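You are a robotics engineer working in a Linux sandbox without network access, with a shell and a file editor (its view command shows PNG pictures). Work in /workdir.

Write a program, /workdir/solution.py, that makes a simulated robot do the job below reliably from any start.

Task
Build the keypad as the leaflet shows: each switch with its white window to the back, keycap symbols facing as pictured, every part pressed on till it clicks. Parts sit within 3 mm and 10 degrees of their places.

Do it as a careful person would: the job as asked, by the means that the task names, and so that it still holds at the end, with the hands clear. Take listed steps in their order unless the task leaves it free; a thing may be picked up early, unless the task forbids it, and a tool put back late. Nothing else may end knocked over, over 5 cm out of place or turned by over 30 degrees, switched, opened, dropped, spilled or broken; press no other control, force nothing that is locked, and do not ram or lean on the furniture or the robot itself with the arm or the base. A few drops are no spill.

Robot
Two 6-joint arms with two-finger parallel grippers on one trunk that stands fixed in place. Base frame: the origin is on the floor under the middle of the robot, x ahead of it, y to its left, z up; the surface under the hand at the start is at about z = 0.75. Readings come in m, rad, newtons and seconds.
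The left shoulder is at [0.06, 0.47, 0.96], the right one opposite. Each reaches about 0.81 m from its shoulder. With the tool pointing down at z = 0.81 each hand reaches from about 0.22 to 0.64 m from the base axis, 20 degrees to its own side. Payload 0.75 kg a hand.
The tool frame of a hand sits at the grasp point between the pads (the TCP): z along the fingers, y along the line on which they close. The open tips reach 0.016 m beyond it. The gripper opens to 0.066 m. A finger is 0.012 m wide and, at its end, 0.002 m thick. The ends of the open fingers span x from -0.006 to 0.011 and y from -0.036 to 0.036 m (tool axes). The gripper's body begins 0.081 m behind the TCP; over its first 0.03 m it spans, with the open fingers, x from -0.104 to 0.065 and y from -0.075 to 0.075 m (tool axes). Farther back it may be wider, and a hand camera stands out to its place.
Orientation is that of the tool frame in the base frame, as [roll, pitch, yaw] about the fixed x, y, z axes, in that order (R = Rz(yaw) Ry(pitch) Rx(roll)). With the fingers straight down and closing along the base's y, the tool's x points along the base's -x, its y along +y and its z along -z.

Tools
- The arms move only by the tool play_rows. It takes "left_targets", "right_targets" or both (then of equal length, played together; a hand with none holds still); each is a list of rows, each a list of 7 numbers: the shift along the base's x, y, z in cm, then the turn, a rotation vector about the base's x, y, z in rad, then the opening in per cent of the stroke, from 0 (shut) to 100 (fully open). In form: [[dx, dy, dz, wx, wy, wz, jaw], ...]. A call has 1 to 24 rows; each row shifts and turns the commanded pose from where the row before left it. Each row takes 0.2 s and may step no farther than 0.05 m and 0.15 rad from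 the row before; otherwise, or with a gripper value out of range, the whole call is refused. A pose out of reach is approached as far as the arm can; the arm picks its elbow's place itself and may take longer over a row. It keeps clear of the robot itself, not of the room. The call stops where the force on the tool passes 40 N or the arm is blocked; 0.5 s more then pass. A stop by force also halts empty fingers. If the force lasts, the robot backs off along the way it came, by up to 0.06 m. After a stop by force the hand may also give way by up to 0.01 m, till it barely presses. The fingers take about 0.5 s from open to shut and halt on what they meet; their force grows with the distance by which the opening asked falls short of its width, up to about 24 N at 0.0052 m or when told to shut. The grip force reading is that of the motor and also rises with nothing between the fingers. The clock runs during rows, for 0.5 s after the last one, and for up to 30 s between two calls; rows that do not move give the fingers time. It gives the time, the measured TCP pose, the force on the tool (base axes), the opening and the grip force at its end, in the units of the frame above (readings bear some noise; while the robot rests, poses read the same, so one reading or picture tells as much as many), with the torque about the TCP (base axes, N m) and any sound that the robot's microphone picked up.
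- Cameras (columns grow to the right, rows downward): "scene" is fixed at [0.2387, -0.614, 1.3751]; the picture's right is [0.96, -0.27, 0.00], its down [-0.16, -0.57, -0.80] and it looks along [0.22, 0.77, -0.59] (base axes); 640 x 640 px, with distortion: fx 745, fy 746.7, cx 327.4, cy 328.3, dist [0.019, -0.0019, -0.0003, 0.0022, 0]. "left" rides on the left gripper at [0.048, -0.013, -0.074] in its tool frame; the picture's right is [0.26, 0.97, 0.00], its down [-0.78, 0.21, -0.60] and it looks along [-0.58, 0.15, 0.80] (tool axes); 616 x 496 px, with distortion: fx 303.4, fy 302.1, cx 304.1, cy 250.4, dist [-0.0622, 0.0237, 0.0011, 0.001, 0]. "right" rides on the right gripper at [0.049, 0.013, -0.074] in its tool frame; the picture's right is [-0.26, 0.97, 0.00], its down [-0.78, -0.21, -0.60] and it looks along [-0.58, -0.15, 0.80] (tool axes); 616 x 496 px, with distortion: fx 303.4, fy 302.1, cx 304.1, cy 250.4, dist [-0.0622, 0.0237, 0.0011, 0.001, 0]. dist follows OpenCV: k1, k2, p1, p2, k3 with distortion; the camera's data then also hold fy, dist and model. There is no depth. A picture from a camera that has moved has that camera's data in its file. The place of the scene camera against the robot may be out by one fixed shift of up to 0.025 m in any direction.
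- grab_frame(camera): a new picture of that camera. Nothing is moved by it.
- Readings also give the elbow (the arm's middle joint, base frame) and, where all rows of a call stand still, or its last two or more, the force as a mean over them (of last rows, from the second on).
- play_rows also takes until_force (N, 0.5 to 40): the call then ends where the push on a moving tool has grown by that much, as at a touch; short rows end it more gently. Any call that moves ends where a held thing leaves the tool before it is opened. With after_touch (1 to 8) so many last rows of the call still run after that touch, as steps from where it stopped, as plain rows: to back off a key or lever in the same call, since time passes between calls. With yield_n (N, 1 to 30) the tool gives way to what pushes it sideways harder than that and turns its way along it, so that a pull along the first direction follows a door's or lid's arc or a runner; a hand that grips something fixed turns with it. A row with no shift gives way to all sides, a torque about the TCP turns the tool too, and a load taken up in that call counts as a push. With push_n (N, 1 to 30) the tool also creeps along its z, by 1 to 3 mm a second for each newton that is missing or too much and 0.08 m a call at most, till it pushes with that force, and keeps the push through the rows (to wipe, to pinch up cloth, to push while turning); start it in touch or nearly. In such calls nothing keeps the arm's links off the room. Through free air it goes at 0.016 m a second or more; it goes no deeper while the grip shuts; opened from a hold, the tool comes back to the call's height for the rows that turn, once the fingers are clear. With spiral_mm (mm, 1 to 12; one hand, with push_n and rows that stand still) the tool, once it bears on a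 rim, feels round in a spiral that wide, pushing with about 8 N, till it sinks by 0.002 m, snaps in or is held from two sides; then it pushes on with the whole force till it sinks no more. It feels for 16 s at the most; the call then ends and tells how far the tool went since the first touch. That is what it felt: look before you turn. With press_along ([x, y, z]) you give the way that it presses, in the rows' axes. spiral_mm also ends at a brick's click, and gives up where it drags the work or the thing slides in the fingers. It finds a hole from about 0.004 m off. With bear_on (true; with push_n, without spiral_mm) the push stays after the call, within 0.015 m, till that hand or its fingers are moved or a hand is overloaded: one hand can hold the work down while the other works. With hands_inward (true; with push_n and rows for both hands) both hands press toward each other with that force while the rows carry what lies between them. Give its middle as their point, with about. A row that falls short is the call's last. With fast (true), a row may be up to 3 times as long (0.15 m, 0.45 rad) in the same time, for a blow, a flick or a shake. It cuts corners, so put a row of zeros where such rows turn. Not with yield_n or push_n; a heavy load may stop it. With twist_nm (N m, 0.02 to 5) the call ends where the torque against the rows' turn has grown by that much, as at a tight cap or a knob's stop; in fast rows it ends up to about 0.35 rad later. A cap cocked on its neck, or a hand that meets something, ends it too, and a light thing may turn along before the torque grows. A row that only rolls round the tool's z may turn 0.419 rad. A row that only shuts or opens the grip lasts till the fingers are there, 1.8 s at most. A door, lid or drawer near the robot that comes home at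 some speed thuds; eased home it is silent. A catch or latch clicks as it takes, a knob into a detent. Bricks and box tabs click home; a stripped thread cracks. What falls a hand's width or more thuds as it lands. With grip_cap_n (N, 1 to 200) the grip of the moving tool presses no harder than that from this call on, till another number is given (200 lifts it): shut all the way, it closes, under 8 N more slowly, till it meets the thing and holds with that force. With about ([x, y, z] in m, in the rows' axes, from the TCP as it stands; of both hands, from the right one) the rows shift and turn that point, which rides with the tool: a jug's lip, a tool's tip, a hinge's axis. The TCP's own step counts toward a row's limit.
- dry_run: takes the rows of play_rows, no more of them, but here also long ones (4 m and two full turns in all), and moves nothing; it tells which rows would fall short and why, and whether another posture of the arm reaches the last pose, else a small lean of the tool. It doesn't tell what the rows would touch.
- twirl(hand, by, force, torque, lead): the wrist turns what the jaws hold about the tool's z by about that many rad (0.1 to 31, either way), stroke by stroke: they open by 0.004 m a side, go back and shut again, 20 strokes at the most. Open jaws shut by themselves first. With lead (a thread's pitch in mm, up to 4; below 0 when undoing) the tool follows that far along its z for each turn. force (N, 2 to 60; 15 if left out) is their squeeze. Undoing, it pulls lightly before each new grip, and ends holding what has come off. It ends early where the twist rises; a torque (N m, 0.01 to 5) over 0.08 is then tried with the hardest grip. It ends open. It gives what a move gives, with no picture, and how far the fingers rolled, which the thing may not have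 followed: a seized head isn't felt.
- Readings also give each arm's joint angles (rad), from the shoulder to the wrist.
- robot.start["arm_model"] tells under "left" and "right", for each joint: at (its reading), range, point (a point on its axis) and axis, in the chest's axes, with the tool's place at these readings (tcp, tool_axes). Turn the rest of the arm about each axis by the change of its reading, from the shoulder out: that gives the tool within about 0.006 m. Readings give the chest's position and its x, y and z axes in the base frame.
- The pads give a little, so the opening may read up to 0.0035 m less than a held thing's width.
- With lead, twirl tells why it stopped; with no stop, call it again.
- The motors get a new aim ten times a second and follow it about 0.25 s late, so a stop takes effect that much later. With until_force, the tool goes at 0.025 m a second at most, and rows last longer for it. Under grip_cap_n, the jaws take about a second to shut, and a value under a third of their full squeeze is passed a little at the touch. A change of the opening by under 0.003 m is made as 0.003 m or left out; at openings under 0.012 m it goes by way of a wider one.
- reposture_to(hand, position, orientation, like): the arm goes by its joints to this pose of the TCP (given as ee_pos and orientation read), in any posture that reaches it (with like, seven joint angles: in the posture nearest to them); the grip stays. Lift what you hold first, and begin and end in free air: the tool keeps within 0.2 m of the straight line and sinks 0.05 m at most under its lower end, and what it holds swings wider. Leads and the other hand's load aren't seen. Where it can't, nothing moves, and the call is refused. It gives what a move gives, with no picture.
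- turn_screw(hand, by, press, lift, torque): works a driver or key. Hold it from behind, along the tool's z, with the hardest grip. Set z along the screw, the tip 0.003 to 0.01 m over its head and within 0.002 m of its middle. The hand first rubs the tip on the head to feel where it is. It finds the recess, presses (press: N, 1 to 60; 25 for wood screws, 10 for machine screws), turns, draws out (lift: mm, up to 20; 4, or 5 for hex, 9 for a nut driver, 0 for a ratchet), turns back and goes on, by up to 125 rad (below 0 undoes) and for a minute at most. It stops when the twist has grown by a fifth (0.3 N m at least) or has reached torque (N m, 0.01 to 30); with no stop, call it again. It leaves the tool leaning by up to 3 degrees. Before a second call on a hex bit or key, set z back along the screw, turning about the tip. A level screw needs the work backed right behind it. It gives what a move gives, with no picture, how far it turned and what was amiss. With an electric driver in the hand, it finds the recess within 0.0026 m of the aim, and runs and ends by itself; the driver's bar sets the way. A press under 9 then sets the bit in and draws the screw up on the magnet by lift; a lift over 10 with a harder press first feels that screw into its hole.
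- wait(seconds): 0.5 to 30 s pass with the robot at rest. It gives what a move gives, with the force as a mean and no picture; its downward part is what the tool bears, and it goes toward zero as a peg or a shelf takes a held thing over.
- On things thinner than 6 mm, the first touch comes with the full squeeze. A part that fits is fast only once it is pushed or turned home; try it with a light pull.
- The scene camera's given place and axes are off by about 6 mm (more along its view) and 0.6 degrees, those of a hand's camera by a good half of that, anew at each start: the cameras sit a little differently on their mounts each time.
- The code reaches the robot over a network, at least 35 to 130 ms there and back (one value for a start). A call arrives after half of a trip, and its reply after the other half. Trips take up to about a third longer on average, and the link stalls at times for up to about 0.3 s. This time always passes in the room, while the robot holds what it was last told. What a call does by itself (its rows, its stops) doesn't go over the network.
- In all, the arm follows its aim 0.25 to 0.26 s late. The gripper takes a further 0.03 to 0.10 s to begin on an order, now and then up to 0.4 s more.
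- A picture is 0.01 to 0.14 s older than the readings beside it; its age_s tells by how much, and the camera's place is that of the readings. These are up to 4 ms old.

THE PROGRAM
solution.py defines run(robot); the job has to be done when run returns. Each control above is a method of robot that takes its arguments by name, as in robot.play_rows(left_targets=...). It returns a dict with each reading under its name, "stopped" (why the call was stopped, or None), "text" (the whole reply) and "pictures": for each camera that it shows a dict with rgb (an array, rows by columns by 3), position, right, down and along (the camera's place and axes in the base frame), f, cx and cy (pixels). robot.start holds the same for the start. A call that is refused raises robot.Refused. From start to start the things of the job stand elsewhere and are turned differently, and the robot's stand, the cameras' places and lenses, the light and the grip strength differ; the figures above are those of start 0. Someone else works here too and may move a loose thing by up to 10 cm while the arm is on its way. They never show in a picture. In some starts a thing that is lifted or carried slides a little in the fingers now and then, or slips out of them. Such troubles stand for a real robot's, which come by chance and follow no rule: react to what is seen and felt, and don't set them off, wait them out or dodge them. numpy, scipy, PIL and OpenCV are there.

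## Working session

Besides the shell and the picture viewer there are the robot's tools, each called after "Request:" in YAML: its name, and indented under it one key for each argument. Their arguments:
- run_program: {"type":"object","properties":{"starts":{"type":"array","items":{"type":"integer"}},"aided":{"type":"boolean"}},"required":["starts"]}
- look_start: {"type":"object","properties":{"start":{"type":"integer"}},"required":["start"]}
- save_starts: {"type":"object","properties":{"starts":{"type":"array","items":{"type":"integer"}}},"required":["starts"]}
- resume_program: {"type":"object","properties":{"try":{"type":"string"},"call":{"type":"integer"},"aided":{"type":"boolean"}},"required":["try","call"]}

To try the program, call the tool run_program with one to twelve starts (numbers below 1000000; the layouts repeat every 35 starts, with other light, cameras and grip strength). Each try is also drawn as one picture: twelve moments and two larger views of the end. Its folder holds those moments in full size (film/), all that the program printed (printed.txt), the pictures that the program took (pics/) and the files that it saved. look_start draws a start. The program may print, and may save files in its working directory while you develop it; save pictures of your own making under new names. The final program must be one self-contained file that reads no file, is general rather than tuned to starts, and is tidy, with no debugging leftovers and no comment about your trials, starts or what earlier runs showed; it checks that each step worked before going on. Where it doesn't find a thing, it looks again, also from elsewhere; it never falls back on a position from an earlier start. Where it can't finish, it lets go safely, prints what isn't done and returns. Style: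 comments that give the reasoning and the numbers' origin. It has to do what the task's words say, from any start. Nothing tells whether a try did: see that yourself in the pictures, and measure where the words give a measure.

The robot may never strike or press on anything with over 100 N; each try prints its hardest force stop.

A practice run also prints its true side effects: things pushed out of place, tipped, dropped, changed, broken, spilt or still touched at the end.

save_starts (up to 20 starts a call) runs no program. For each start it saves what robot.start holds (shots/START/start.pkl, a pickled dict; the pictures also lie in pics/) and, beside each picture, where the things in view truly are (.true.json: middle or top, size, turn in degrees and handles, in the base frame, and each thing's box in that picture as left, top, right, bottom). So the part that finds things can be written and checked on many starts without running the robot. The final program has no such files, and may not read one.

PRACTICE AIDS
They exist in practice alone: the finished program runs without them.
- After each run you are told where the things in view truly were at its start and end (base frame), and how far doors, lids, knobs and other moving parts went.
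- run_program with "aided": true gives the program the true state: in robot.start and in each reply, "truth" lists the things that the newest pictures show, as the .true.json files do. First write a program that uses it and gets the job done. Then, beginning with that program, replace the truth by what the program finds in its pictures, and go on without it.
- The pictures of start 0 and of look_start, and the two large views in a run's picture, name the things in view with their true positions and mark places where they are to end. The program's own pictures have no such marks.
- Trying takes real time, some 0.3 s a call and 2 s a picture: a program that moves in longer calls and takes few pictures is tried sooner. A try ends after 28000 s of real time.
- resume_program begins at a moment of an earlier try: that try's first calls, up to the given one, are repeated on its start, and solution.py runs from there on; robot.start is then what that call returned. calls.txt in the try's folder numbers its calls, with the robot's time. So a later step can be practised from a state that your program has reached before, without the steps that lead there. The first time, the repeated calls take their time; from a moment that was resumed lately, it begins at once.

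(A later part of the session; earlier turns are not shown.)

View /tmp/m.png

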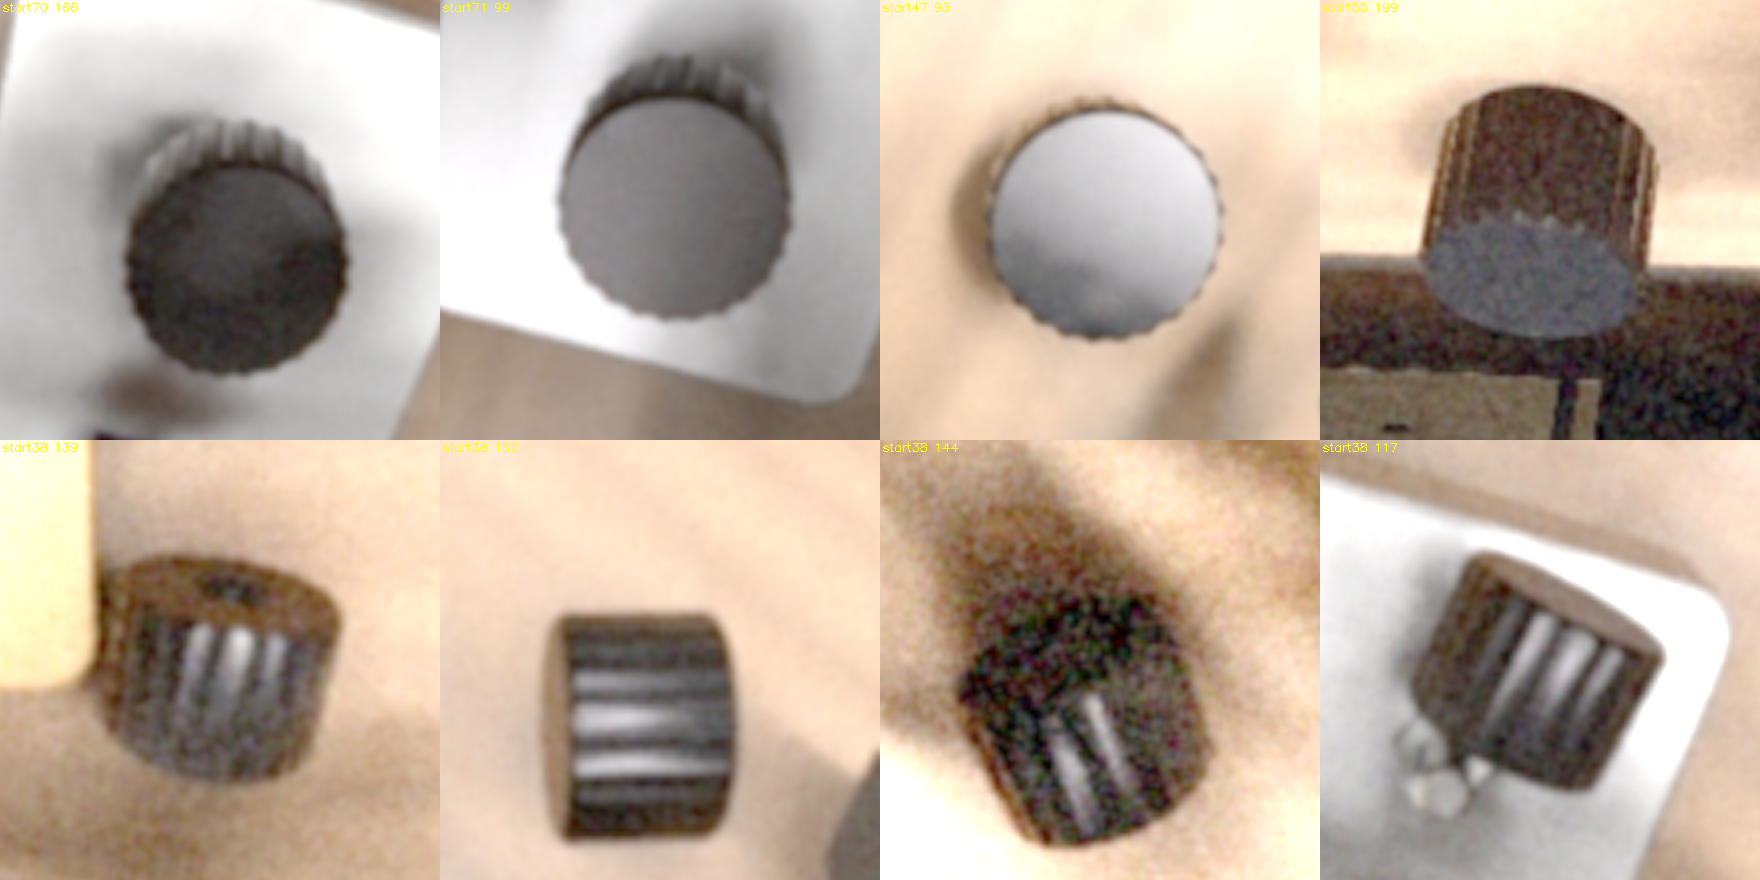

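```bash
cd /workdir && wc -l src/* && cat src/header.txt && cat src/a_geometry.py src/b_arm.py src/c_shapes.py
```

```text
      0 src/__pycache__
     90 src/a_geometry.py
    153 src/b_arm.py
    119 src/c_shapes.py
    241 src/d_vision.py
     54 src/e_hand.py
    264 src/f_parts.py
    123 src/g_robot.py
    207 src/h_table.py
      8 src/header.txt
    221 src/i_plan.py
    483 src/j_job.py
   1963 totalwc: src/__pycache__: Is a directory
```

```bash
cd /workdir && cat src/d_vision.py src/e_hand.py
```

```text
from c_shapes import *  #DEV
# ---------------------------------------------------------------- pictures

HIDDEN = 255


class View:
    """One picture, with the camera's lens and its place."""

    def __init__(self, picture):
        self.rgb = picture["rgb"]
        self.image = cv2.GaussianBlur(self.rgb.astype(np.float32), (0, 0), 0.6)
        self.size = np.array(self.rgb.shape[1::-1])
        self.focal = np.array([picture["f"], picture["fy"]])
        self.centre = np.array([picture["cx"], picture["cy"]])
        self.dist = np.array(picture["dist"], float)
        axes = np.array([picture["right"], picture["down"], picture["along"]]).T
        self.pose = Pose(picture["position"], Rotation.from_matrix(axes).as_matrix())
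        self.covers = []
        self.grain = float(np.median(np.abs(self.rgb - self.image)) / np.median(self.image) * 100)

    def project(self, points):
        local = (np.asarray(points) - self.pose.p) @ self.pose.R
        x, y = np.moveaxis(local[..., :2] / np.maximum(local[..., 2:], 1e-3), -1, 0)
        k1, k2, p1, p2 = self.dist[:4]
        # The lens formula holds only within the picture, where r2 stays under 2.5.
        r2 = np.minimum(x * x + y * y, 2.5)
        gain = 1 + r2 * (k1 + k2 * r2) + 2 * np.clip(p1 * y + p2 * x, -0.02, 0.02)
        return np.stack([x * gain + p2 * r2, y * gain + p1 * r2], -1) * self.focal + self.centre

    def rays(self, pixels):
        flat = ((np.asarray(pixels, float) - self.centre) / self.focal).reshape(-1, 1, 2)
        flat = cv2.undistortPoints(flat, np.eye(3), self.dist)[:, 0]
        rays = np.c_[flat, np.ones(len(flat))] @ self.pose.R.T
        return rays / np.linalg.norm(rays, axis=1, keepdims=True)

    def on_level(self, pixel, z):
        ray = self.rays(pixel)[0]
        return self.pose.p + ray * (z - self.pose.p[2]) / min(ray[2], -0.05)

    def beside(self, pixel, place):
        """The point that shows at pixel and lies nearest to place."""
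        ray = self.rays(pixel)[0]
        return self.pose.p + ray * (ray @ (place - self.pose.p))

    def sample(self, pixels):
        pixels = pixels.astype(np.float32)
        return cv2.remap(self.image, pixels[..., 0], pixels[..., 1], cv2.INTER_CUBIC,
                         borderMode=cv2.BORDER_REPLICATE)

    def inside(self, pixels, margin=3):
        return np.all((pixels >= margin) & (pixels < self.size - margin), -1)

    def shows(self, points):
        """Whether each point is in the picture and not behind a finger."""
        pixels = self.project(np.atleast_2d(points))
        hidden = [any(cv2.pointPolygonTest(cover, tuple(pixel), False) > 0 for cover in self.covers)
                  for pixel in pixels]
        return np.squeeze(self.inside(pixels) & ~np.array(hidden))


def paint(canvas, corners, value):
    cv2.fillPoly(canvas, [np.round(np.clip(corners, -2e4, 2e4) * 16).astype(np.int32)],
                 value, shift=4)


def draw(view, items, origin, size, zoom=1):
    """Surface labels of items, a list of (shape, pose), in a window of the view;
    also their looks, and the faces drawn as (item, face, label)."""
    canvas = np.zeros((size[1] * zoom, size[0] * zoom), np.uint8)
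    looks, drawn = [NOTHING], []
    for n, (shape, pose) in enumerate(items):
        corners = (view.project(pose(shape.points)) - origin + 0.5) * zoom - 0.5
        for i in shape.facing(pose.inv()(view.pose.p)):
            label = shape.labels[i] + len(looks) - 1
            paint(canvas, corners[shape.faces[i]], label)
            drawn.append((n, i, label))
        looks += shape.looks[1:]
    return canvas, np.array(looks), drawn


def window(view, items, margin):
    pixels = view.project(np.vstack([pose(shape.points) for shape, pose in items]))
    low = np.clip(pixels.min(0) - margin, 0, view.size - 2).astype(int)
    high = np.clip(pixels.max(0) + margin, low + 2, view.size).astype(int)
    return low, high - low


class Outline:
    """Points along the edges of items that the view should show, every 2 pixels."""

    def __init__(self, view, items, covers):
        # The first item bears the others, of which the nearer hide the farther.
        items = items[:1] + sorted(items[1:], key=lambda item: -norm(item[1].p - view.pose.p))
        origin, size = window(view, items, 6)
        zoom = 3 if size.max() < 200 else 2
        canvas, looks, drawn = draw(view, items, origin, size, zoom)
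        for cover in covers:
            corners = (cover - origin + 0.5) * zoom - 0.5
            paint(canvas, corners, HIDDEN)
            cv2.polylines(canvas, [corners.astype(np.int32)], True, HIDDEN, 3 * zoom)
        first = np.cumsum([0] + [len(shape.points) for shape, _ in items])
        corners = np.vstack([pose(shape.points) for shape, pose in items])
        faces = [items[n][0].faces[i] + first[n] for n, i, _ in drawn]
        a, b = np.concatenate(faces), np.concatenate([np.roll(f, -1) for f in faces])
        label = np.repeat([d[2] for d in drawn], [len(f) for f in faces])
        pixels = view.project(corners)
        count = np.clip(np.linalg.norm(pixels[a] - pixels[b], axis=1) / 2, 1, 200).astype(int)
        edge = np.repeat(np.arange(len(a)), count)
        share = (np.arange(len(edge)) - (np.cumsum(count) - count)[edge] + 0.5) / count[edge]
        along = (corners[b] - corners[a])[edge]
        points = corners[a][edge] + share[:, None] * along
        at = view.project(points)
        step = view.project(points + 0.01 * along) - at
        normals = step[:, ::-1] * [-1, 1] / np.maximum(np.hypot(*step.T), 1e-9)[:, None]

        def labels(offset):
            spot = ((at + offset * normals - origin + 0.5) * zoom).astype(int)
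            spot = np.clip(spot, 0, size * zoom - 1)
            return canvas[spot[:, 1], spot[:, 0]]

        inner, outer = labels(-0.8), labels(0.8)
        keep = view.inside(at) & (inner == label[edge]) & (outer < inner)
        keep[keep] = TRUST[looks[inner[keep]]] * TRUST[looks[outer[keep]]] > 0
        self.points, self.normals, self.edge = points[keep], normals[keep], edge[keep]
        self.inner, self.outer = looks[inner[keep]], looks[outer[keep]]
        self.ends = (a[edge][keep], b[edge][keep], share[keep])  #DEV


def edge_offsets(view, pixels, normals, edge, reach):
    """How far along its normal the likeliest edge lies from each pixel, and a
    weight from 0 to 1 for how clear that edge is."""
    steps = np.arange(-np.ceil(2 * reach) - 1.5, np.ceil(2 * reach) + 2, 0.5)
    profile = view.sample(pixels[:, None] + steps[None, :, None] * normals[:, None])
    slope = profile[:, 2:] - profile[:, :-2]
    # Grain averages out along an edge.
    total, count = slope.copy(), np.ones(len(edge))
    for k in (1, 2):
        same = edge[k:] == edge[:-k]
        total[k:] += slope[:-k] * same[:, None, None]
        total[:-k] += slope[k:] * same[:, None, None]
        count[k:] += same
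        count[:-k] += same
    strength = np.linalg.norm(total, axis=2) / count[:, None]
    left, mid, right = strength[:, :-2], strength[:, 1:-1], strength[:, 2:]
    offset = steps[2:-2] + 0.25 * (left - right) / np.minimum(left - 2 * mid + right, -1e-6)
    floor = 1.5 + 3.0 / np.sqrt(count)
    clear = mid ** 2 / (mid ** 2 + floor[:, None] ** 2 * 2)
    merit = ((mid >= left) & (mid > right)) * clear * mid ** 0.5 \
        * np.exp(-0.5 * (steps[2:-2] / reach) ** 2)
    rows, best = np.arange(len(edge)), merit.argmax(1)
    found = merit[rows, best] > 0
    return np.where(found, offset[rows, best], 0), clear[rows, best] * found


def slopes(view, points, normals, pivot):
    """Pixels moved along the normals per shift of the points and turn about pivot."""
    local = (points - view.pose.p) @ view.pose.R
    n = normals * view.focal / local[:, 2:]
    shift = np.c_[n, -(n * local[:, :2]).sum(1) / local[:, 2]] @ view.pose.R.T
    return np.c_[shift, np.cross(points - pivot, shift)]


def fit(view, parts, pose, spread, prior=None, reaches=(3, 2, 1.2, 0.8), covers=None,
        axes=np.eye(3)):
    """Move a rigid group, a list of (shape, pose in the group), onto the picture's
    edges. spread (m and rad, along and about axes) is how far it may lie from prior. Gives
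    the pose and the share of its outline that was found."""
    prior = prior or pose
    both = np.kron(np.eye(2), axes)
    stiff = both / np.asarray(spread, float) ** 2 @ both.T
    score = 0.0
    for reach in reaches:
        line = Outline(view, [(shape, pose @ place) for shape, place in parts],
                       view.covers if covers is None else covers)
        if len(line.points) < 12:
            return pose, 0.0
        own = pose.inv()(line.points)
        trust = np.minimum(TRUST[line.inner], TRUST[line.outer])
        for _ in range(2):
            pixels = view.project(pose(own))
            offset, clear = edge_offsets(view, pixels, line.normals, line.edge, reach)
            J = slopes(view, pose(own), line.normals, pose.p)
            step = np.zeros(6)
            for _ in range(4):
                miss = offset - J @ step
                # Neighbouring points err alike, so each counts as good to a pixel only.
                weight = trust * clear / (1 + (miss / (0.5 * reach)) ** 2) ** 2
                step = np.linalg.solve((J.T * weight) @ J + stiff,
                                       J.T @ (weight * offset) + stiff @ prior.minus(pose))
            pose = pose.moved(step[:3], step[3:])
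        score = np.average(clear * np.exp(-0.5 * (miss / 0.6) ** 2), weights=trust)
    fit.last = (line, pixels + offset[:, None] * line.normals, weight, J, stiff)  #DEV
    return pose, float(score)


class Plan:
    """A square of a level plane as the view shows it, rows along x and columns along y."""

    def __init__(self, view, centre, half, cell):
        self.cell = cell
        self.corner = np.asarray(centre) - [half, half, 0]
        steps = np.arange(int(2 * half / cell) + 1)
        self.points = self.place(np.stack(np.meshgrid(steps, steps, indexing="ij"), -1))
        pixels = view.project(self.points).astype(np.float32)
        free = np.ones(view.rgb.shape[:2], np.uint8)
        for cover in view.covers:
            paint(free, cover, 0)
        free = cv2.erode(free, np.ones((7, 7)), borderValue=0)
        ahead = (self.points - view.pose.p) @ view.pose.R[:, 2] > 0.02
        self.seen = ahead & (cv2.remap(free, pixels[..., 0], pixels[..., 1], cv2.INTER_NEAREST) > 0)
        blur = 0.35 * cell * view.focal[0] / (view.pose.p[2] - centre[2])
        self.image = cv2.remap(cv2.GaussianBlur(view.image, (0, 0), blur),
                               pixels[..., 0], pixels[..., 1], cv2.INTER_LINEAR)

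    def place(self, cells):
        cells = np.asarray(cells)
        return self.corner + np.concatenate([cells, 0 * cells[..., :1]], -1) * self.cell


def slide(view, parts, pose, reach):
    """The group moved across the picture, by up to reach (m), to where its outline
    meets the most contrast."""
    line = Outline(view, [(shape, pose @ place) for shape, place in parts], view.covers)
    if len(line.points) < 12:
        return pose
    distance = norm(pose.p - view.pose.p)
    span = min(reach * view.focal[0] / distance, 45)
    steps = np.arange(-int(span / 1.5), int(span / 1.5) + 1) * 1.5
    shifts = np.array(list(itertools.product(steps, steps)))
    some = slice(0, None, 1 + len(line.points) // 150)
    pixels, normals = view.project(line.points[some]) + shifts[:, None], line.normals[some]
    a, b = (np.log(view.sample(pixels + k * normals).clip(0) + 12) for k in (1.5, -1.5))
    trust = np.minimum(TRUST[line.inner], TRUST[line.outer])[some]
    contrast = np.tanh(np.linalg.norm(a - b, axis=2) / 0.4) @ trust
    best = shifts[(contrast * (1 - 0.1 * (shifts ** 2).sum(1) / span ** 2)).argmax()]
    return Pose(view.pose.p + view.rays(view.project(pose.p) + best)[0] * distance, pose.R)


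def silhouette(view, shape, pose):
    return cv2.convexHull(view.project(pose(shape.points)).astype(np.float32))[:, 0]
from d_vision import *  #DEV
# ------------------------------------------------------- the camera's mount

# The hand's frame has the tool's axes, with its origin between the very ends of
# the fingers. A finger is a wedge; these are its corners at the end and 31 mm
# behind it (mm from the gripping face), fitted to pictures of both hands.
FINGER_END = np.array([[5, 1.7, 0], [-5, 1.7, 0], [-5, 0, 0], [5, 0, 0]], float)
FINGER_BACK = np.array([[11.1, 15.4, -31], [-16, 15.4, -31], [-16, 3, -31], [11.1, 3, -31]])
TIPS_IN_TOOL = Pose([0.0025, 0, 0.016])


def finger_section(side, width, back):
    """The corners of the finger on that side (+1, -1), back mm behind its end."""
    corners = FINGER_END + (FINGER_BACK - FINGER_END) * back / 31 + [0, width / 2 / MM, 0]
    return (corners * [1, side, 1])[::side]


def finger_shapes(width):
    return [(Shape().block(finger_section(side, width, 31), finger_section(side, width, 0),
                           DARK, plain=True)
             .block(finger_section(side, width, 37), finger_section(side, width, 31),
                    VAGUE, plain=True), Pose()) for side in (1, -1)]


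def finger_covers(view, hand, width):
    """The outlines of both fingers in the picture, run on to beyond its edge."""
    covers = []
    for side in (1, -1):
        corners = np.vstack([finger_section(side, width, back) for back in (0, 20, 40, 55)])
        pixels = view.project(hand(corners * MM))
        lowest = pixels[pixels[:, 1].argmax()]
        pixels = np.vstack([pixels, lowest + [side * 40, 300], lowest + [side * 900, 300]])
        covers.append(cv2.convexHull(pixels.astype(np.float32))[:, 0])
    return covers


def find_fingers(view, hand, width):
    """Where the hand is against its camera, which sits up to a centimetre off on
    its mount: the shift with the most dark inside and light outside, then edges."""
    shapes = finger_shapes(width)
    line = Outline(view, [(shape, hand) for shape, _ in shapes], [])
    steps = np.arange(-13, 14) * MM
    shifts = np.array(list(itertools.product(steps, steps[4:-4], steps))) @ hand.R.T
    pixels = view.project(line.points[::3] + shifts[:, None])
    outside, inside = (np.log(view.sample(pixels + k * line.normals[::3]).mean(2).clip(0) + 10)
                       for k in (2.5, -2.5))
    contrast = np.clip(outside - inside, -0.3, 0.3).mean(1)
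    fits = []
    for _ in range(5):
        best = shifts[contrast.argmax()]
        contrast[np.linalg.norm(shifts - best, axis=1) < 3.5 * MM] = -1
        fits.append(fit(view, shapes, hand.moved(best), [5 * MM] * 3 + [0.3 * DEG] * 3,
                        hand, (3, 1.5, 1), []))
    return max(fits, key=lambda result: result[1])[0]
```

```bash
cd /workdir && cat src/f_parts.py src/g_robot.py
```

```text
from e_hand import *  #DEV
# ------------------------------------------------------------------- parts

# The bare table top, once each camera's colour cast is taken out (see tints).
WOOD_HUE = 52
WOOD_RGB = np.array([101.3, 78.3, 60.4])


class Part:
    """A thing to be handled. width is what the jaws read on it; the seat is its
    place in the case's frame, and rim the height at which it first meets the case."""

    def __init__(self, name, kind, shape, width, seat=(0, 0, 0), rim=0.0, hue=None, pale=None):
        self.name, self.kind, self.shape = name, kind, shape
        self.width, self.seat, self.rim = width * MM, Pose(np.array(seat) * MM), rim * MM
        self.hue, self.pale = hue, pale
        self.top = shape.points[:, 2].max()
        self.sink = {"switch": 0.6, "cap": 0.9, "knob": 1.5, "case": 0}[kind] * MM
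        # A fit is not believed under the first score, and is clear over the second.
        self.doubtful, self.clear = (0.4, 0.55) if kind == "case" else (0.9, 1.35)
        self.pose = None
        self.leads = []
        self.missed = []
        self.placed = self.clicked = False
        self.fitted = []

    def group(self):
        """Its shape with those of the parts fitted to it, in its own frame."""
        return [(self.shape, Pose())] + [(part.shape, part.seat) for part in self.fitted]

    def floor(self, pose):
        return pose(self.shape.points)[:, 2].min()


def part_list():
    """The parts in the leaflet's order. hue (degrees) and pale (the weakest tint
    that is still this colour) are in the terms of tints; glare weakens them."""
    switch = switch_shape()
    back = cap_shape([arrow(-4.8, 0, 3.5), arrow(0.2, 4.95, 3.5)], DARK)
    play = cap_shape([arrow(4.7, -3.5, 4.7)], WHITE)
    record = cap_shape([disc(6.7, 4.6, y=1.65, sides=16), ring(8.6, 2, 4.6, y=-3.9)], WHITE)
    return [Part("blue switch", "switch", switch, 14.4, (KEY_X[0], 0, 0.8), 5.6, 253, 0.07),
            Part("orange switch", "switch", switch, 14.4, (KEY_X[1], 0, 0.8), 5.6, 47, 0.17),
            Part("purple switch", "switch", switch, 14.4, (KEY_X[2], 0, 0.8), 5.6, 305, 0.09),
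            Part("yellow cap", "cap", back, 17, (KEY_X[0], 0, 12), 14.7, 76, 0.17),
            Part("green cap", "cap", play, 17, (KEY_X[1], 0, 12), 14.7, 152, 0.12),
            Part("red cap", "cap", record, 17, (KEY_X[2], 0, 12), 14.7, 29, 0.17),
            Part("knob", "knob", knob_shape(), 21, (SHAFT_X, 0, 10), 20.3)]


def tints(image):
    """Hue (degrees), strength of tint and brightness of each pixel. The offsets
    calm the grain in dark places and take out the room's warm light."""
    r, g, b = np.moveaxis(np.maximum(image, 0), -1, 0)
    total = r + g + b + 24
    x, y = (r - g) / total - 0.01, (r + g - 2 * b) / total / np.sqrt(3) - 0.03
    return np.degrees(np.arctan2(y, x)), np.hypot(x, y), total / 3 - 8


def ramp(value, middle, width):
    return np.clip(0.5 + (value - middle) / width, 0, 1)


def hue_gap(hue, other):
    return np.abs((hue - other + 180) % 360 - 180)


def wooden(image):
    """0 to 1 for each pixel: how much it has the colour of the table or the racks."""
    hue, tint, _ = tints(image)
    return ramp(tint, 0.06, 0.03) * ramp(-tint, -0.28, 0.04) * ramp(-hue_gap(hue, WOOD_HUE), -22, 8)


def colourless(hue, tint):
    warmth = tint * np.cos((hue - WOOD_HUE) * DEG)
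    return ramp(-warmth, -0.04, 0.05) * ramp(-tint, -0.13, 0.04)


def colouring(part, image):
    """0 to 1 for each pixel: how much it has the part's colour."""
    hue, tint, _ = tints(image)
    if part.hue is None:
        return colourless(hue, tint)
    # Red, orange and yellow lie only some 23 degrees apart.
    limit = 12 if part.hue < 100 else 26
    # Wood and racks come in hues round 57, where it takes a stronger tint to stand out.
    pale = part.pale + 0.11 * np.exp(-(hue_gap(hue, 57) / 9) ** 2)
    return ramp(tint, pale, 0.08) * ramp(-hue_gap(hue, part.hue), -limit, 0.6 * limit)


def central_blob(mask, scale):
    """The mask's pieces round its middle, without specks and streaks; scale is in pixels a metre."""
    solid = cv2.GaussianBlur(mask.astype(np.float32), (0, 0), 0.8 * MM * scale) > 0.6
    count, labels, stats, centres = cv2.connectedComponentsWithStats(solid.astype(np.uint8))
    if count == 1:
        return solid
    gaps = np.linalg.norm(centres - len(mask) / 2, axis=1) / scale
    main = 1 + np.argmax((stats[:, cv2.CC_STAT_AREA] * np.exp(-(gaps / 0.012) ** 2))[1:])
    own = np.linalg.norm(centres - centres[main], axis=1) / scale < 0.011
    own[0] = False
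    return cv2.GaussianBlur(own[labels].astype(np.float32), (0, 0), 1.2 * MM * scale) > 0.04


class Patch:
    """The pixels round a part, each with its vote for and against every look."""

    def __init__(self, view, part, place, covers=None):
        self.view, self.part, self.place = view, part, place
        self.covers = view.covers if covers is None else covers
        self.scale = view.focal[0] / max((place - view.pose.p) @ view.pose.R[:, 2], 0.05)
        half = int(20 * MM * self.scale)
        self.origin = view.project(place).astype(int) - half
        self.size = np.array([2 * half + 1] * 2)
        pixels = self.origin + np.stack(np.meshgrid(*[np.arange(2 * half + 1)] * 2), -1)
        image = view.sample(pixels)
        calm = cv2.GaussianBlur(image, (0, 0), 0.3 * MM * self.scale + 0.02 * view.grain)
        free = view.inside(pixels, 0).astype(np.uint8)
        for cover in self.covers:
            paint(free, cover - self.origin, 0)
        hue, tint, bright = tints(calm)
        self.body = colouring(part, calm) * free
        self.body *= central_blob(self.body, self.scale)
        self.area = max(self.body.sum(), 1e-6)
        self.centre = (self.body[..., None] * pixels).sum((0, 1)) / self.area
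        sure = self.body > 0.5
        self.shows = sure.sum() > 30 * (MM * self.scale) ** 2
        lit = np.percentile(bright[sure], 75) + 1 if self.shows else 99
        white = ramp(bright / lit, 1.1, 0.4) * ramp(-tint, -0.16, 0.08)
        # Black plastic may glare, but stays without colour.
        dark = np.maximum(ramp(-bright / lit, -0.6, 0.3), colourless(hue, tint)) * (1 - self.body)
        shade = ramp(-bright / np.percentile(bright, 75), -0.65, 0.3)
        self.votes = np.zeros((len(TRUST),) + free.shape, np.float32)
        self.votes[BODY] = self.votes[TINTED] = (2 * self.body - 1) * free
        self.votes[WHITE] = (white - 1 + (1 - self.body) * (0.5 + 0.5 * white)) * free
        self.votes[DARK] = (0.9 * dark - 0.4 - 0.6 * self.body) * free
        self.votes[RIBBED] = (0.7 * np.maximum(shade, self.body) - 0.35 + 0.4 * self.body) * free

    def looks(self, pose):
        labels, looks, _ = draw(self.view, [(self.part.shape, pose)], self.origin, self.size)
        return looks[labels]

    def agreement(self, looks):
        """About 1 where the drawn looks account for all of the colour seen."""
        return float(np.take_along_axis(self.votes, looks[None], 0).sum() / max(self.area, 20))

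    def centred(self, R):
        """The part with these axes, laid over the colour."""
        pose = Pose(self.view.beside(self.centre, self.place), R)
        looks = self.looks(pose)
        moments = cv2.moments(((looks == BODY) | (looks == TINTED)).astype(np.uint8))
        drawn = np.array([moments["m10"], moments["m01"]]) / max(moments["m00"], 1)
        shift = np.round(self.centre - self.origin - drawn).astype(int)
        pose.p = self.view.beside(self.view.project(pose.p) + shift, self.place)
        return self.agreement(np.roll(looks, shift[::-1], (0, 1))), pose

    def refine(self, start, spread, axes=np.eye(3), prior=None):
        """A score, about 1.6 for a true fit, and the pose laid on the edges."""
        pose, edges = fit(self.view, [(self.part.shape, Pose())], start, spread, prior,
                          (max(3, 1.4 * MM * self.scale), 2.2, 1.5, 1, 0.8), self.covers, axes)
        return self.agreement(self.looks(pose)) + edges, pose

    def settle(self, start, looseness):
        return self.refine(start, [6 * MM] * 3 + [looseness, looseness, 20 * DEG])

    def search(self, attitudes, count, looseness):
        ranked = sorted((self.centred(R) for R in attitudes), key=lambda c: -c[0])
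        starts = []
        for _, pose in ranked:
            if len(starts) < count and all(norm(pose.minus(s)[3:]) > 25 * DEG for s in starts):
                starts.append(pose)
        return best(self.settle(start, looseness) for start in starts)


def best(results):
    return max(results, key=lambda result: result[0], default=(0.0, None))


def leaning(part, tilts):
    """Axes, some 20 degrees apart, of a part that leans any way by one of these tilts."""
    for tilt in np.array(tilts) * DEG:
        count = max(1, int(round(16 * np.sin(tilt))))
        for way in np.arange(count) * 2 * np.pi / count:
            lean = rot(tilt * np.array([np.cos(way), np.sin(way), 0]))
            for spin in np.arange(0, 1 if part.kind == "knob" else 360, 15) * DEG:
                yield lean @ rot_z(spin)


def tipped(part, tilts):
    """Axes of a part that has tipped over one of its edges by one of these tilts."""
    spins = [0] if part.kind == "knob" else [0, 90, 180, 270]
    for way, tilt, spin in itertools.product(range(0, 360, 15), tilts, spins):
        yield rot_z(way * DEG) @ rot_x(tilt * DEG) @ rot_z(spin * DEG)


def recognise(view, part, place):
    """The score and pose of the part, if its colour shows near place. Most parts
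    stand upright, so another attitude has to fit clearly better."""
    patch = Patch(view, part, place)
    for _ in range(2):
        if not patch.shows:
            return 0.0, None
        patch = Patch(view, part, view.on_level(patch.centre, place[2]))
    # A switch may also rest on its pin or its stem and one edge.
    rests = {"switch": [29, 98, 150], "cap": [103], "knob": [90]}[part.kind]
    results = [patch.search(leaning(part, [0]), 4, 1.5 * DEG),
               patch.search(leaning(part, [180]), 2, 1.5 * DEG),
               patch.search(tipped(part, rests), 5, 4 * DEG),
               patch.search(leaning(part, [25, 45]), 4, 10 * DEG)]
    recognise.last = results  #DEV
    doubts = [0, 0.04, 0.08, 0.1 if results[3][1].tilt > 12 * DEG else 9]
    return results[np.argmax([score - doubt for (score, _), doubt in zip(results, doubts)])]


def follow(view, part):
    """The score and pose of a part near its last pose, with each side tried as its back."""
    last = part.pose
    patch = Patch(view, part, last.p)
    if not patch.shows:
        return 0.0, None
    patch = Patch(view, part, view.beside(patch.centre, last.p))
    axis, R, looseness = last.R[:, 2], last.R, 6 * DEG
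    if abs(axis[2]) > np.cos(10 * DEG):
        R, looseness = rot(swing(axis, np.sign(axis[2]) * UP)) @ R, 1.5 * DEG
    spins = [0] if part.kind == "knob" else np.arange(4) * np.pi / 2
    return best([patch.search([R @ rot_z(spin) for spin in spins], 4, looseness),
                 patch.settle(Pose(last.p, R), looseness)])


def in_hand(view, part, last, sign):
    """The score and pose of a held part. The pads fix it across; along them it may
    have slid or pitched. Only the finger on the camera's side hides any of it."""
    near = [view.covers[1 if sign > 0 else 0]]
    patch = Patch(view, part, view.hand(last.p), near)
    square = pointing(np.round(Pose(R=DOWN @ last.R).yaw / np.pi) * np.pi).T
    pitch = rotvec(last.R @ square.T)[1]

    def lying(x, z, pitch):
        return view.hand @ Pose([x, 0, z], rot_y(pitch) @ square)

    # On its thin flange a switch can also roll, till its housing meets a pad.
    across, roll = (0.6, 5) if part.kind == "switch" else (0.4, 1.5)
    spread = [2 * MM, across * MM, 1.0 * MM, roll * DEG, 2.5 * DEG, 1.2 * DEG]
    result = patch.refine(lying(last.p[0], last.p[2], 0.7 * pitch), spread, view.hand.R)
    if result[0] < 1.45:
        starts = [lying(last.p[0] + x * MM, last.p[2] + z * MM, pitch * DEG) for x, z, pitch
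                  in itertools.product((-4, -2, 0, 2, 4), (-2, 0, 2), (-24, -12, 0, 12, 24))]
        starts.sort(key=lambda pose: -patch.agreement(patch.looks(pose)))
        other = best(patch.refine(start, spread, view.hand.R) for start in starts[:4])
        if other[0] > result[0] + 0.1:
            return other
    return result


def at_seat(view, part, case):
    """The score of the part, if it shows in or on its seat, and its pose against that seat."""
    seat = case @ part.seat
    patch = Patch(view, part, seat.p)
    if not patch.shows:
        return 0.0, Pose()
    spins = [0] if part.kind == "knob" else np.arange(4) * np.pi / 2
    spread = [1.5 * MM] * 2 + [3 * MM] + [5 * DEG] * 3
    score, pose = best(patch.refine(seat @ Pose(rise * MM * UP, rot_z(spin)), spread)
                       for spin in spins for rise in (0, 3))
    return score, seat.inv() @ pose
from f_parts import *  #DEV
from b_arm import *  #DEV
# ---------------------------------------------------- an arm with its camera


class Hand(Arm):
    """An arm that is told where its fingertips should truly be.

    The hand leans up to 7 degrees from its reading. That lean stays nearly the
    same when seen from the shoulder, so it is learnt once and turned with the arm."""

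    def __init__(self, robot, side):
        super().__init__(robot, side)
        self.lean, self.rise = np.zeros(3), 0.0
        self.camera_in_tool = self.read.inv() @ View(robot.start["pictures"][side]).pose
        self.camera = TIPS_IN_TOOL.inv() @ self.camera_in_tool
        self.gains, self.frames = np.ones(3), 1
        self.calibrated = False
        self.held, self.held_at = None, None

    def heading(self, place):
        return rot_z(np.arctan2(*(place - self.shoulder)[1::-1]))

    def span(self, place):
        return np.linalg.norm((place - self.shoulder)[..., :2], axis=-1)

    def truly(self, read):
        return read.moved(self.rise * UP, self.heading(read.p) @ self.lean) @ TIPS_IN_TOOL

    def as_read(self, pose):
        tool = pose @ TIPS_IN_TOOL.inv()
        return tool.moved(-self.rise * UP, -self.heading(tool.p) @ self.lean)

    @property
    def pose(self):
        return self.truly(self.read)

    def room(self, pose):
        return self.slack(self.joints(self.as_read(pose)))

    def way(self, poses):
        """The postures by which go() passes through poses."""
        stops = [self.q] + [self.joints(self.as_read(pose)) for pose in poses]
        return [q for a, b in zip(stops, stops[1:]) for q in self.route(a, b, 0.03)]

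    def go(self, *poses, **how):
        self.move(*[self.as_read(pose) for pose in poses], **how)

    def joint_step(self, shift, yaw=0.0):
        """The change of posture for a move of a few millimetres. The waist and elbow
        stick and then jump, so they rest; the wrist aims the tips, at 0.3 degrees a mm."""
        joints, rows = [1, 3, 4, 5], [0, 1, 2, 5]
        here = self.truly(self.forward(self.q))
        J = np.array([self.truly(self.forward(self.q + 1e-4 * np.eye(6)[j])).minus(here)
                      for j in joints]).T / 1e-4
        step = np.zeros(6)
        step[joints] = np.linalg.solve(J[rows], np.r_[shift, yaw])
        return step

    def nudge(self, pose, **how):
        miss = pose.minus(self.pose)
        self.move(self.forward(self.q + self.joint_step(miss[:3], miss[5])), **how)

    def reach(self, pose, within=0.6 * MM, height=1.0 * MM):
        """Repeat short moves till the fingertips are near their place. They come
        from above, since the shoulder jumps by millimetres when it turns back."""
        for _ in range(6):
            miss = pose.minus(self.pose)
            if self.bears():
                break
            if norm(miss[:2]) > 5 * MM or norm(miss[3:5]) > 2.5 * DEG:
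                self.go(pose.moved(min(max(-miss[2], 0), 3 * MM) * UP), stride=0.006)
            elif abs(miss[2]) > height:
                self.nudge(pose.moved(0.5 * height * UP), stride=0.004)
            elif norm(miss[:2]) > within or abs(miss[5]) > 1.5 * DEG:
                self.nudge(pose.moved(-miss[2] * UP), stride=0.004)
            else:
                break

    def place_view(self, view):
        view.hand = self.truly(view.read)
        view.pose = view.hand @ self.camera
        view.covers = finger_covers(view, view.hand, view.width)
        if view.load:
            view.covers.append(silhouette(view, view.load[0], view.hand @ view.load[1]))
        return view

    def look(self, frames=1):
        """A picture; the mean of several frames has less grain."""
        replies = [self.robot.grab_frame(camera=self.side) for _ in range(frames)]
        pictures = [reply["pictures"][self.side] for reply in replies]
        rgb = np.mean([picture["rgb"] for picture in pictures], 0) * self.gains
        view = View(dict(pictures[-1], rgb=rgb))
        view.read, view.width = view.pose @ self.camera_in_tool.inv(), self.width
        view.load = self.held and (self.held.shape, self.held_at)
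        self.read, self.q = view.read, self.joints(view.read)
        self.place_view(view)
        if hasattr(self, "saw"): self.saw(self, view, pictures[-1], replies[-1].get("truth"))  #DEV
        return view

    def calibrate(self, views):
        """Learn the camera's mount, colour cast and grain from views of the table. In
        the mean of pictures from several places only the fingers stay sharp."""
        blend = copy.copy(views[0])
        blend.image = np.mean([view.image for view in views], 0)
        hand = find_fingers(blend, blend.hand, blend.width)
        self.camera = hand.inv() @ blend.pose
        spots = np.array(list(itertools.product(np.arange(0.28, 0.5, 0.01),
                                                np.arange(-0.1, 0.25, 0.01), [TABLE])))
        wood = np.vstack([view.sample(view.project(spots)[None])[0][view.shows(spots)]
                          for view in map(self.place_view, views)]) + 1
        self.gains = WOOD_RGB / np.median(wood / wood.mean(1, keepdims=True), 0) / WOOD_RGB.mean()
        for view in views:
            view.image *= self.gains
        self.frames = int(np.clip(np.median([view.grain for view in views]) / 0.55, 1, 3))
        self.calibrated = True

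    def level(self, view, case):
        """Learn the lean and height error from the case, which lies level on the table."""
        before = view.pose.inv() @ case
        self.lean = self.lean + self.heading(view.read.p).T @ swing(case.R[:, 2], UP)
        self.rise += TABLE + CASE_HEIGHT - (self.place_view(view).pose @ before).p[2]
        return self.place_view(view).pose @ before
```

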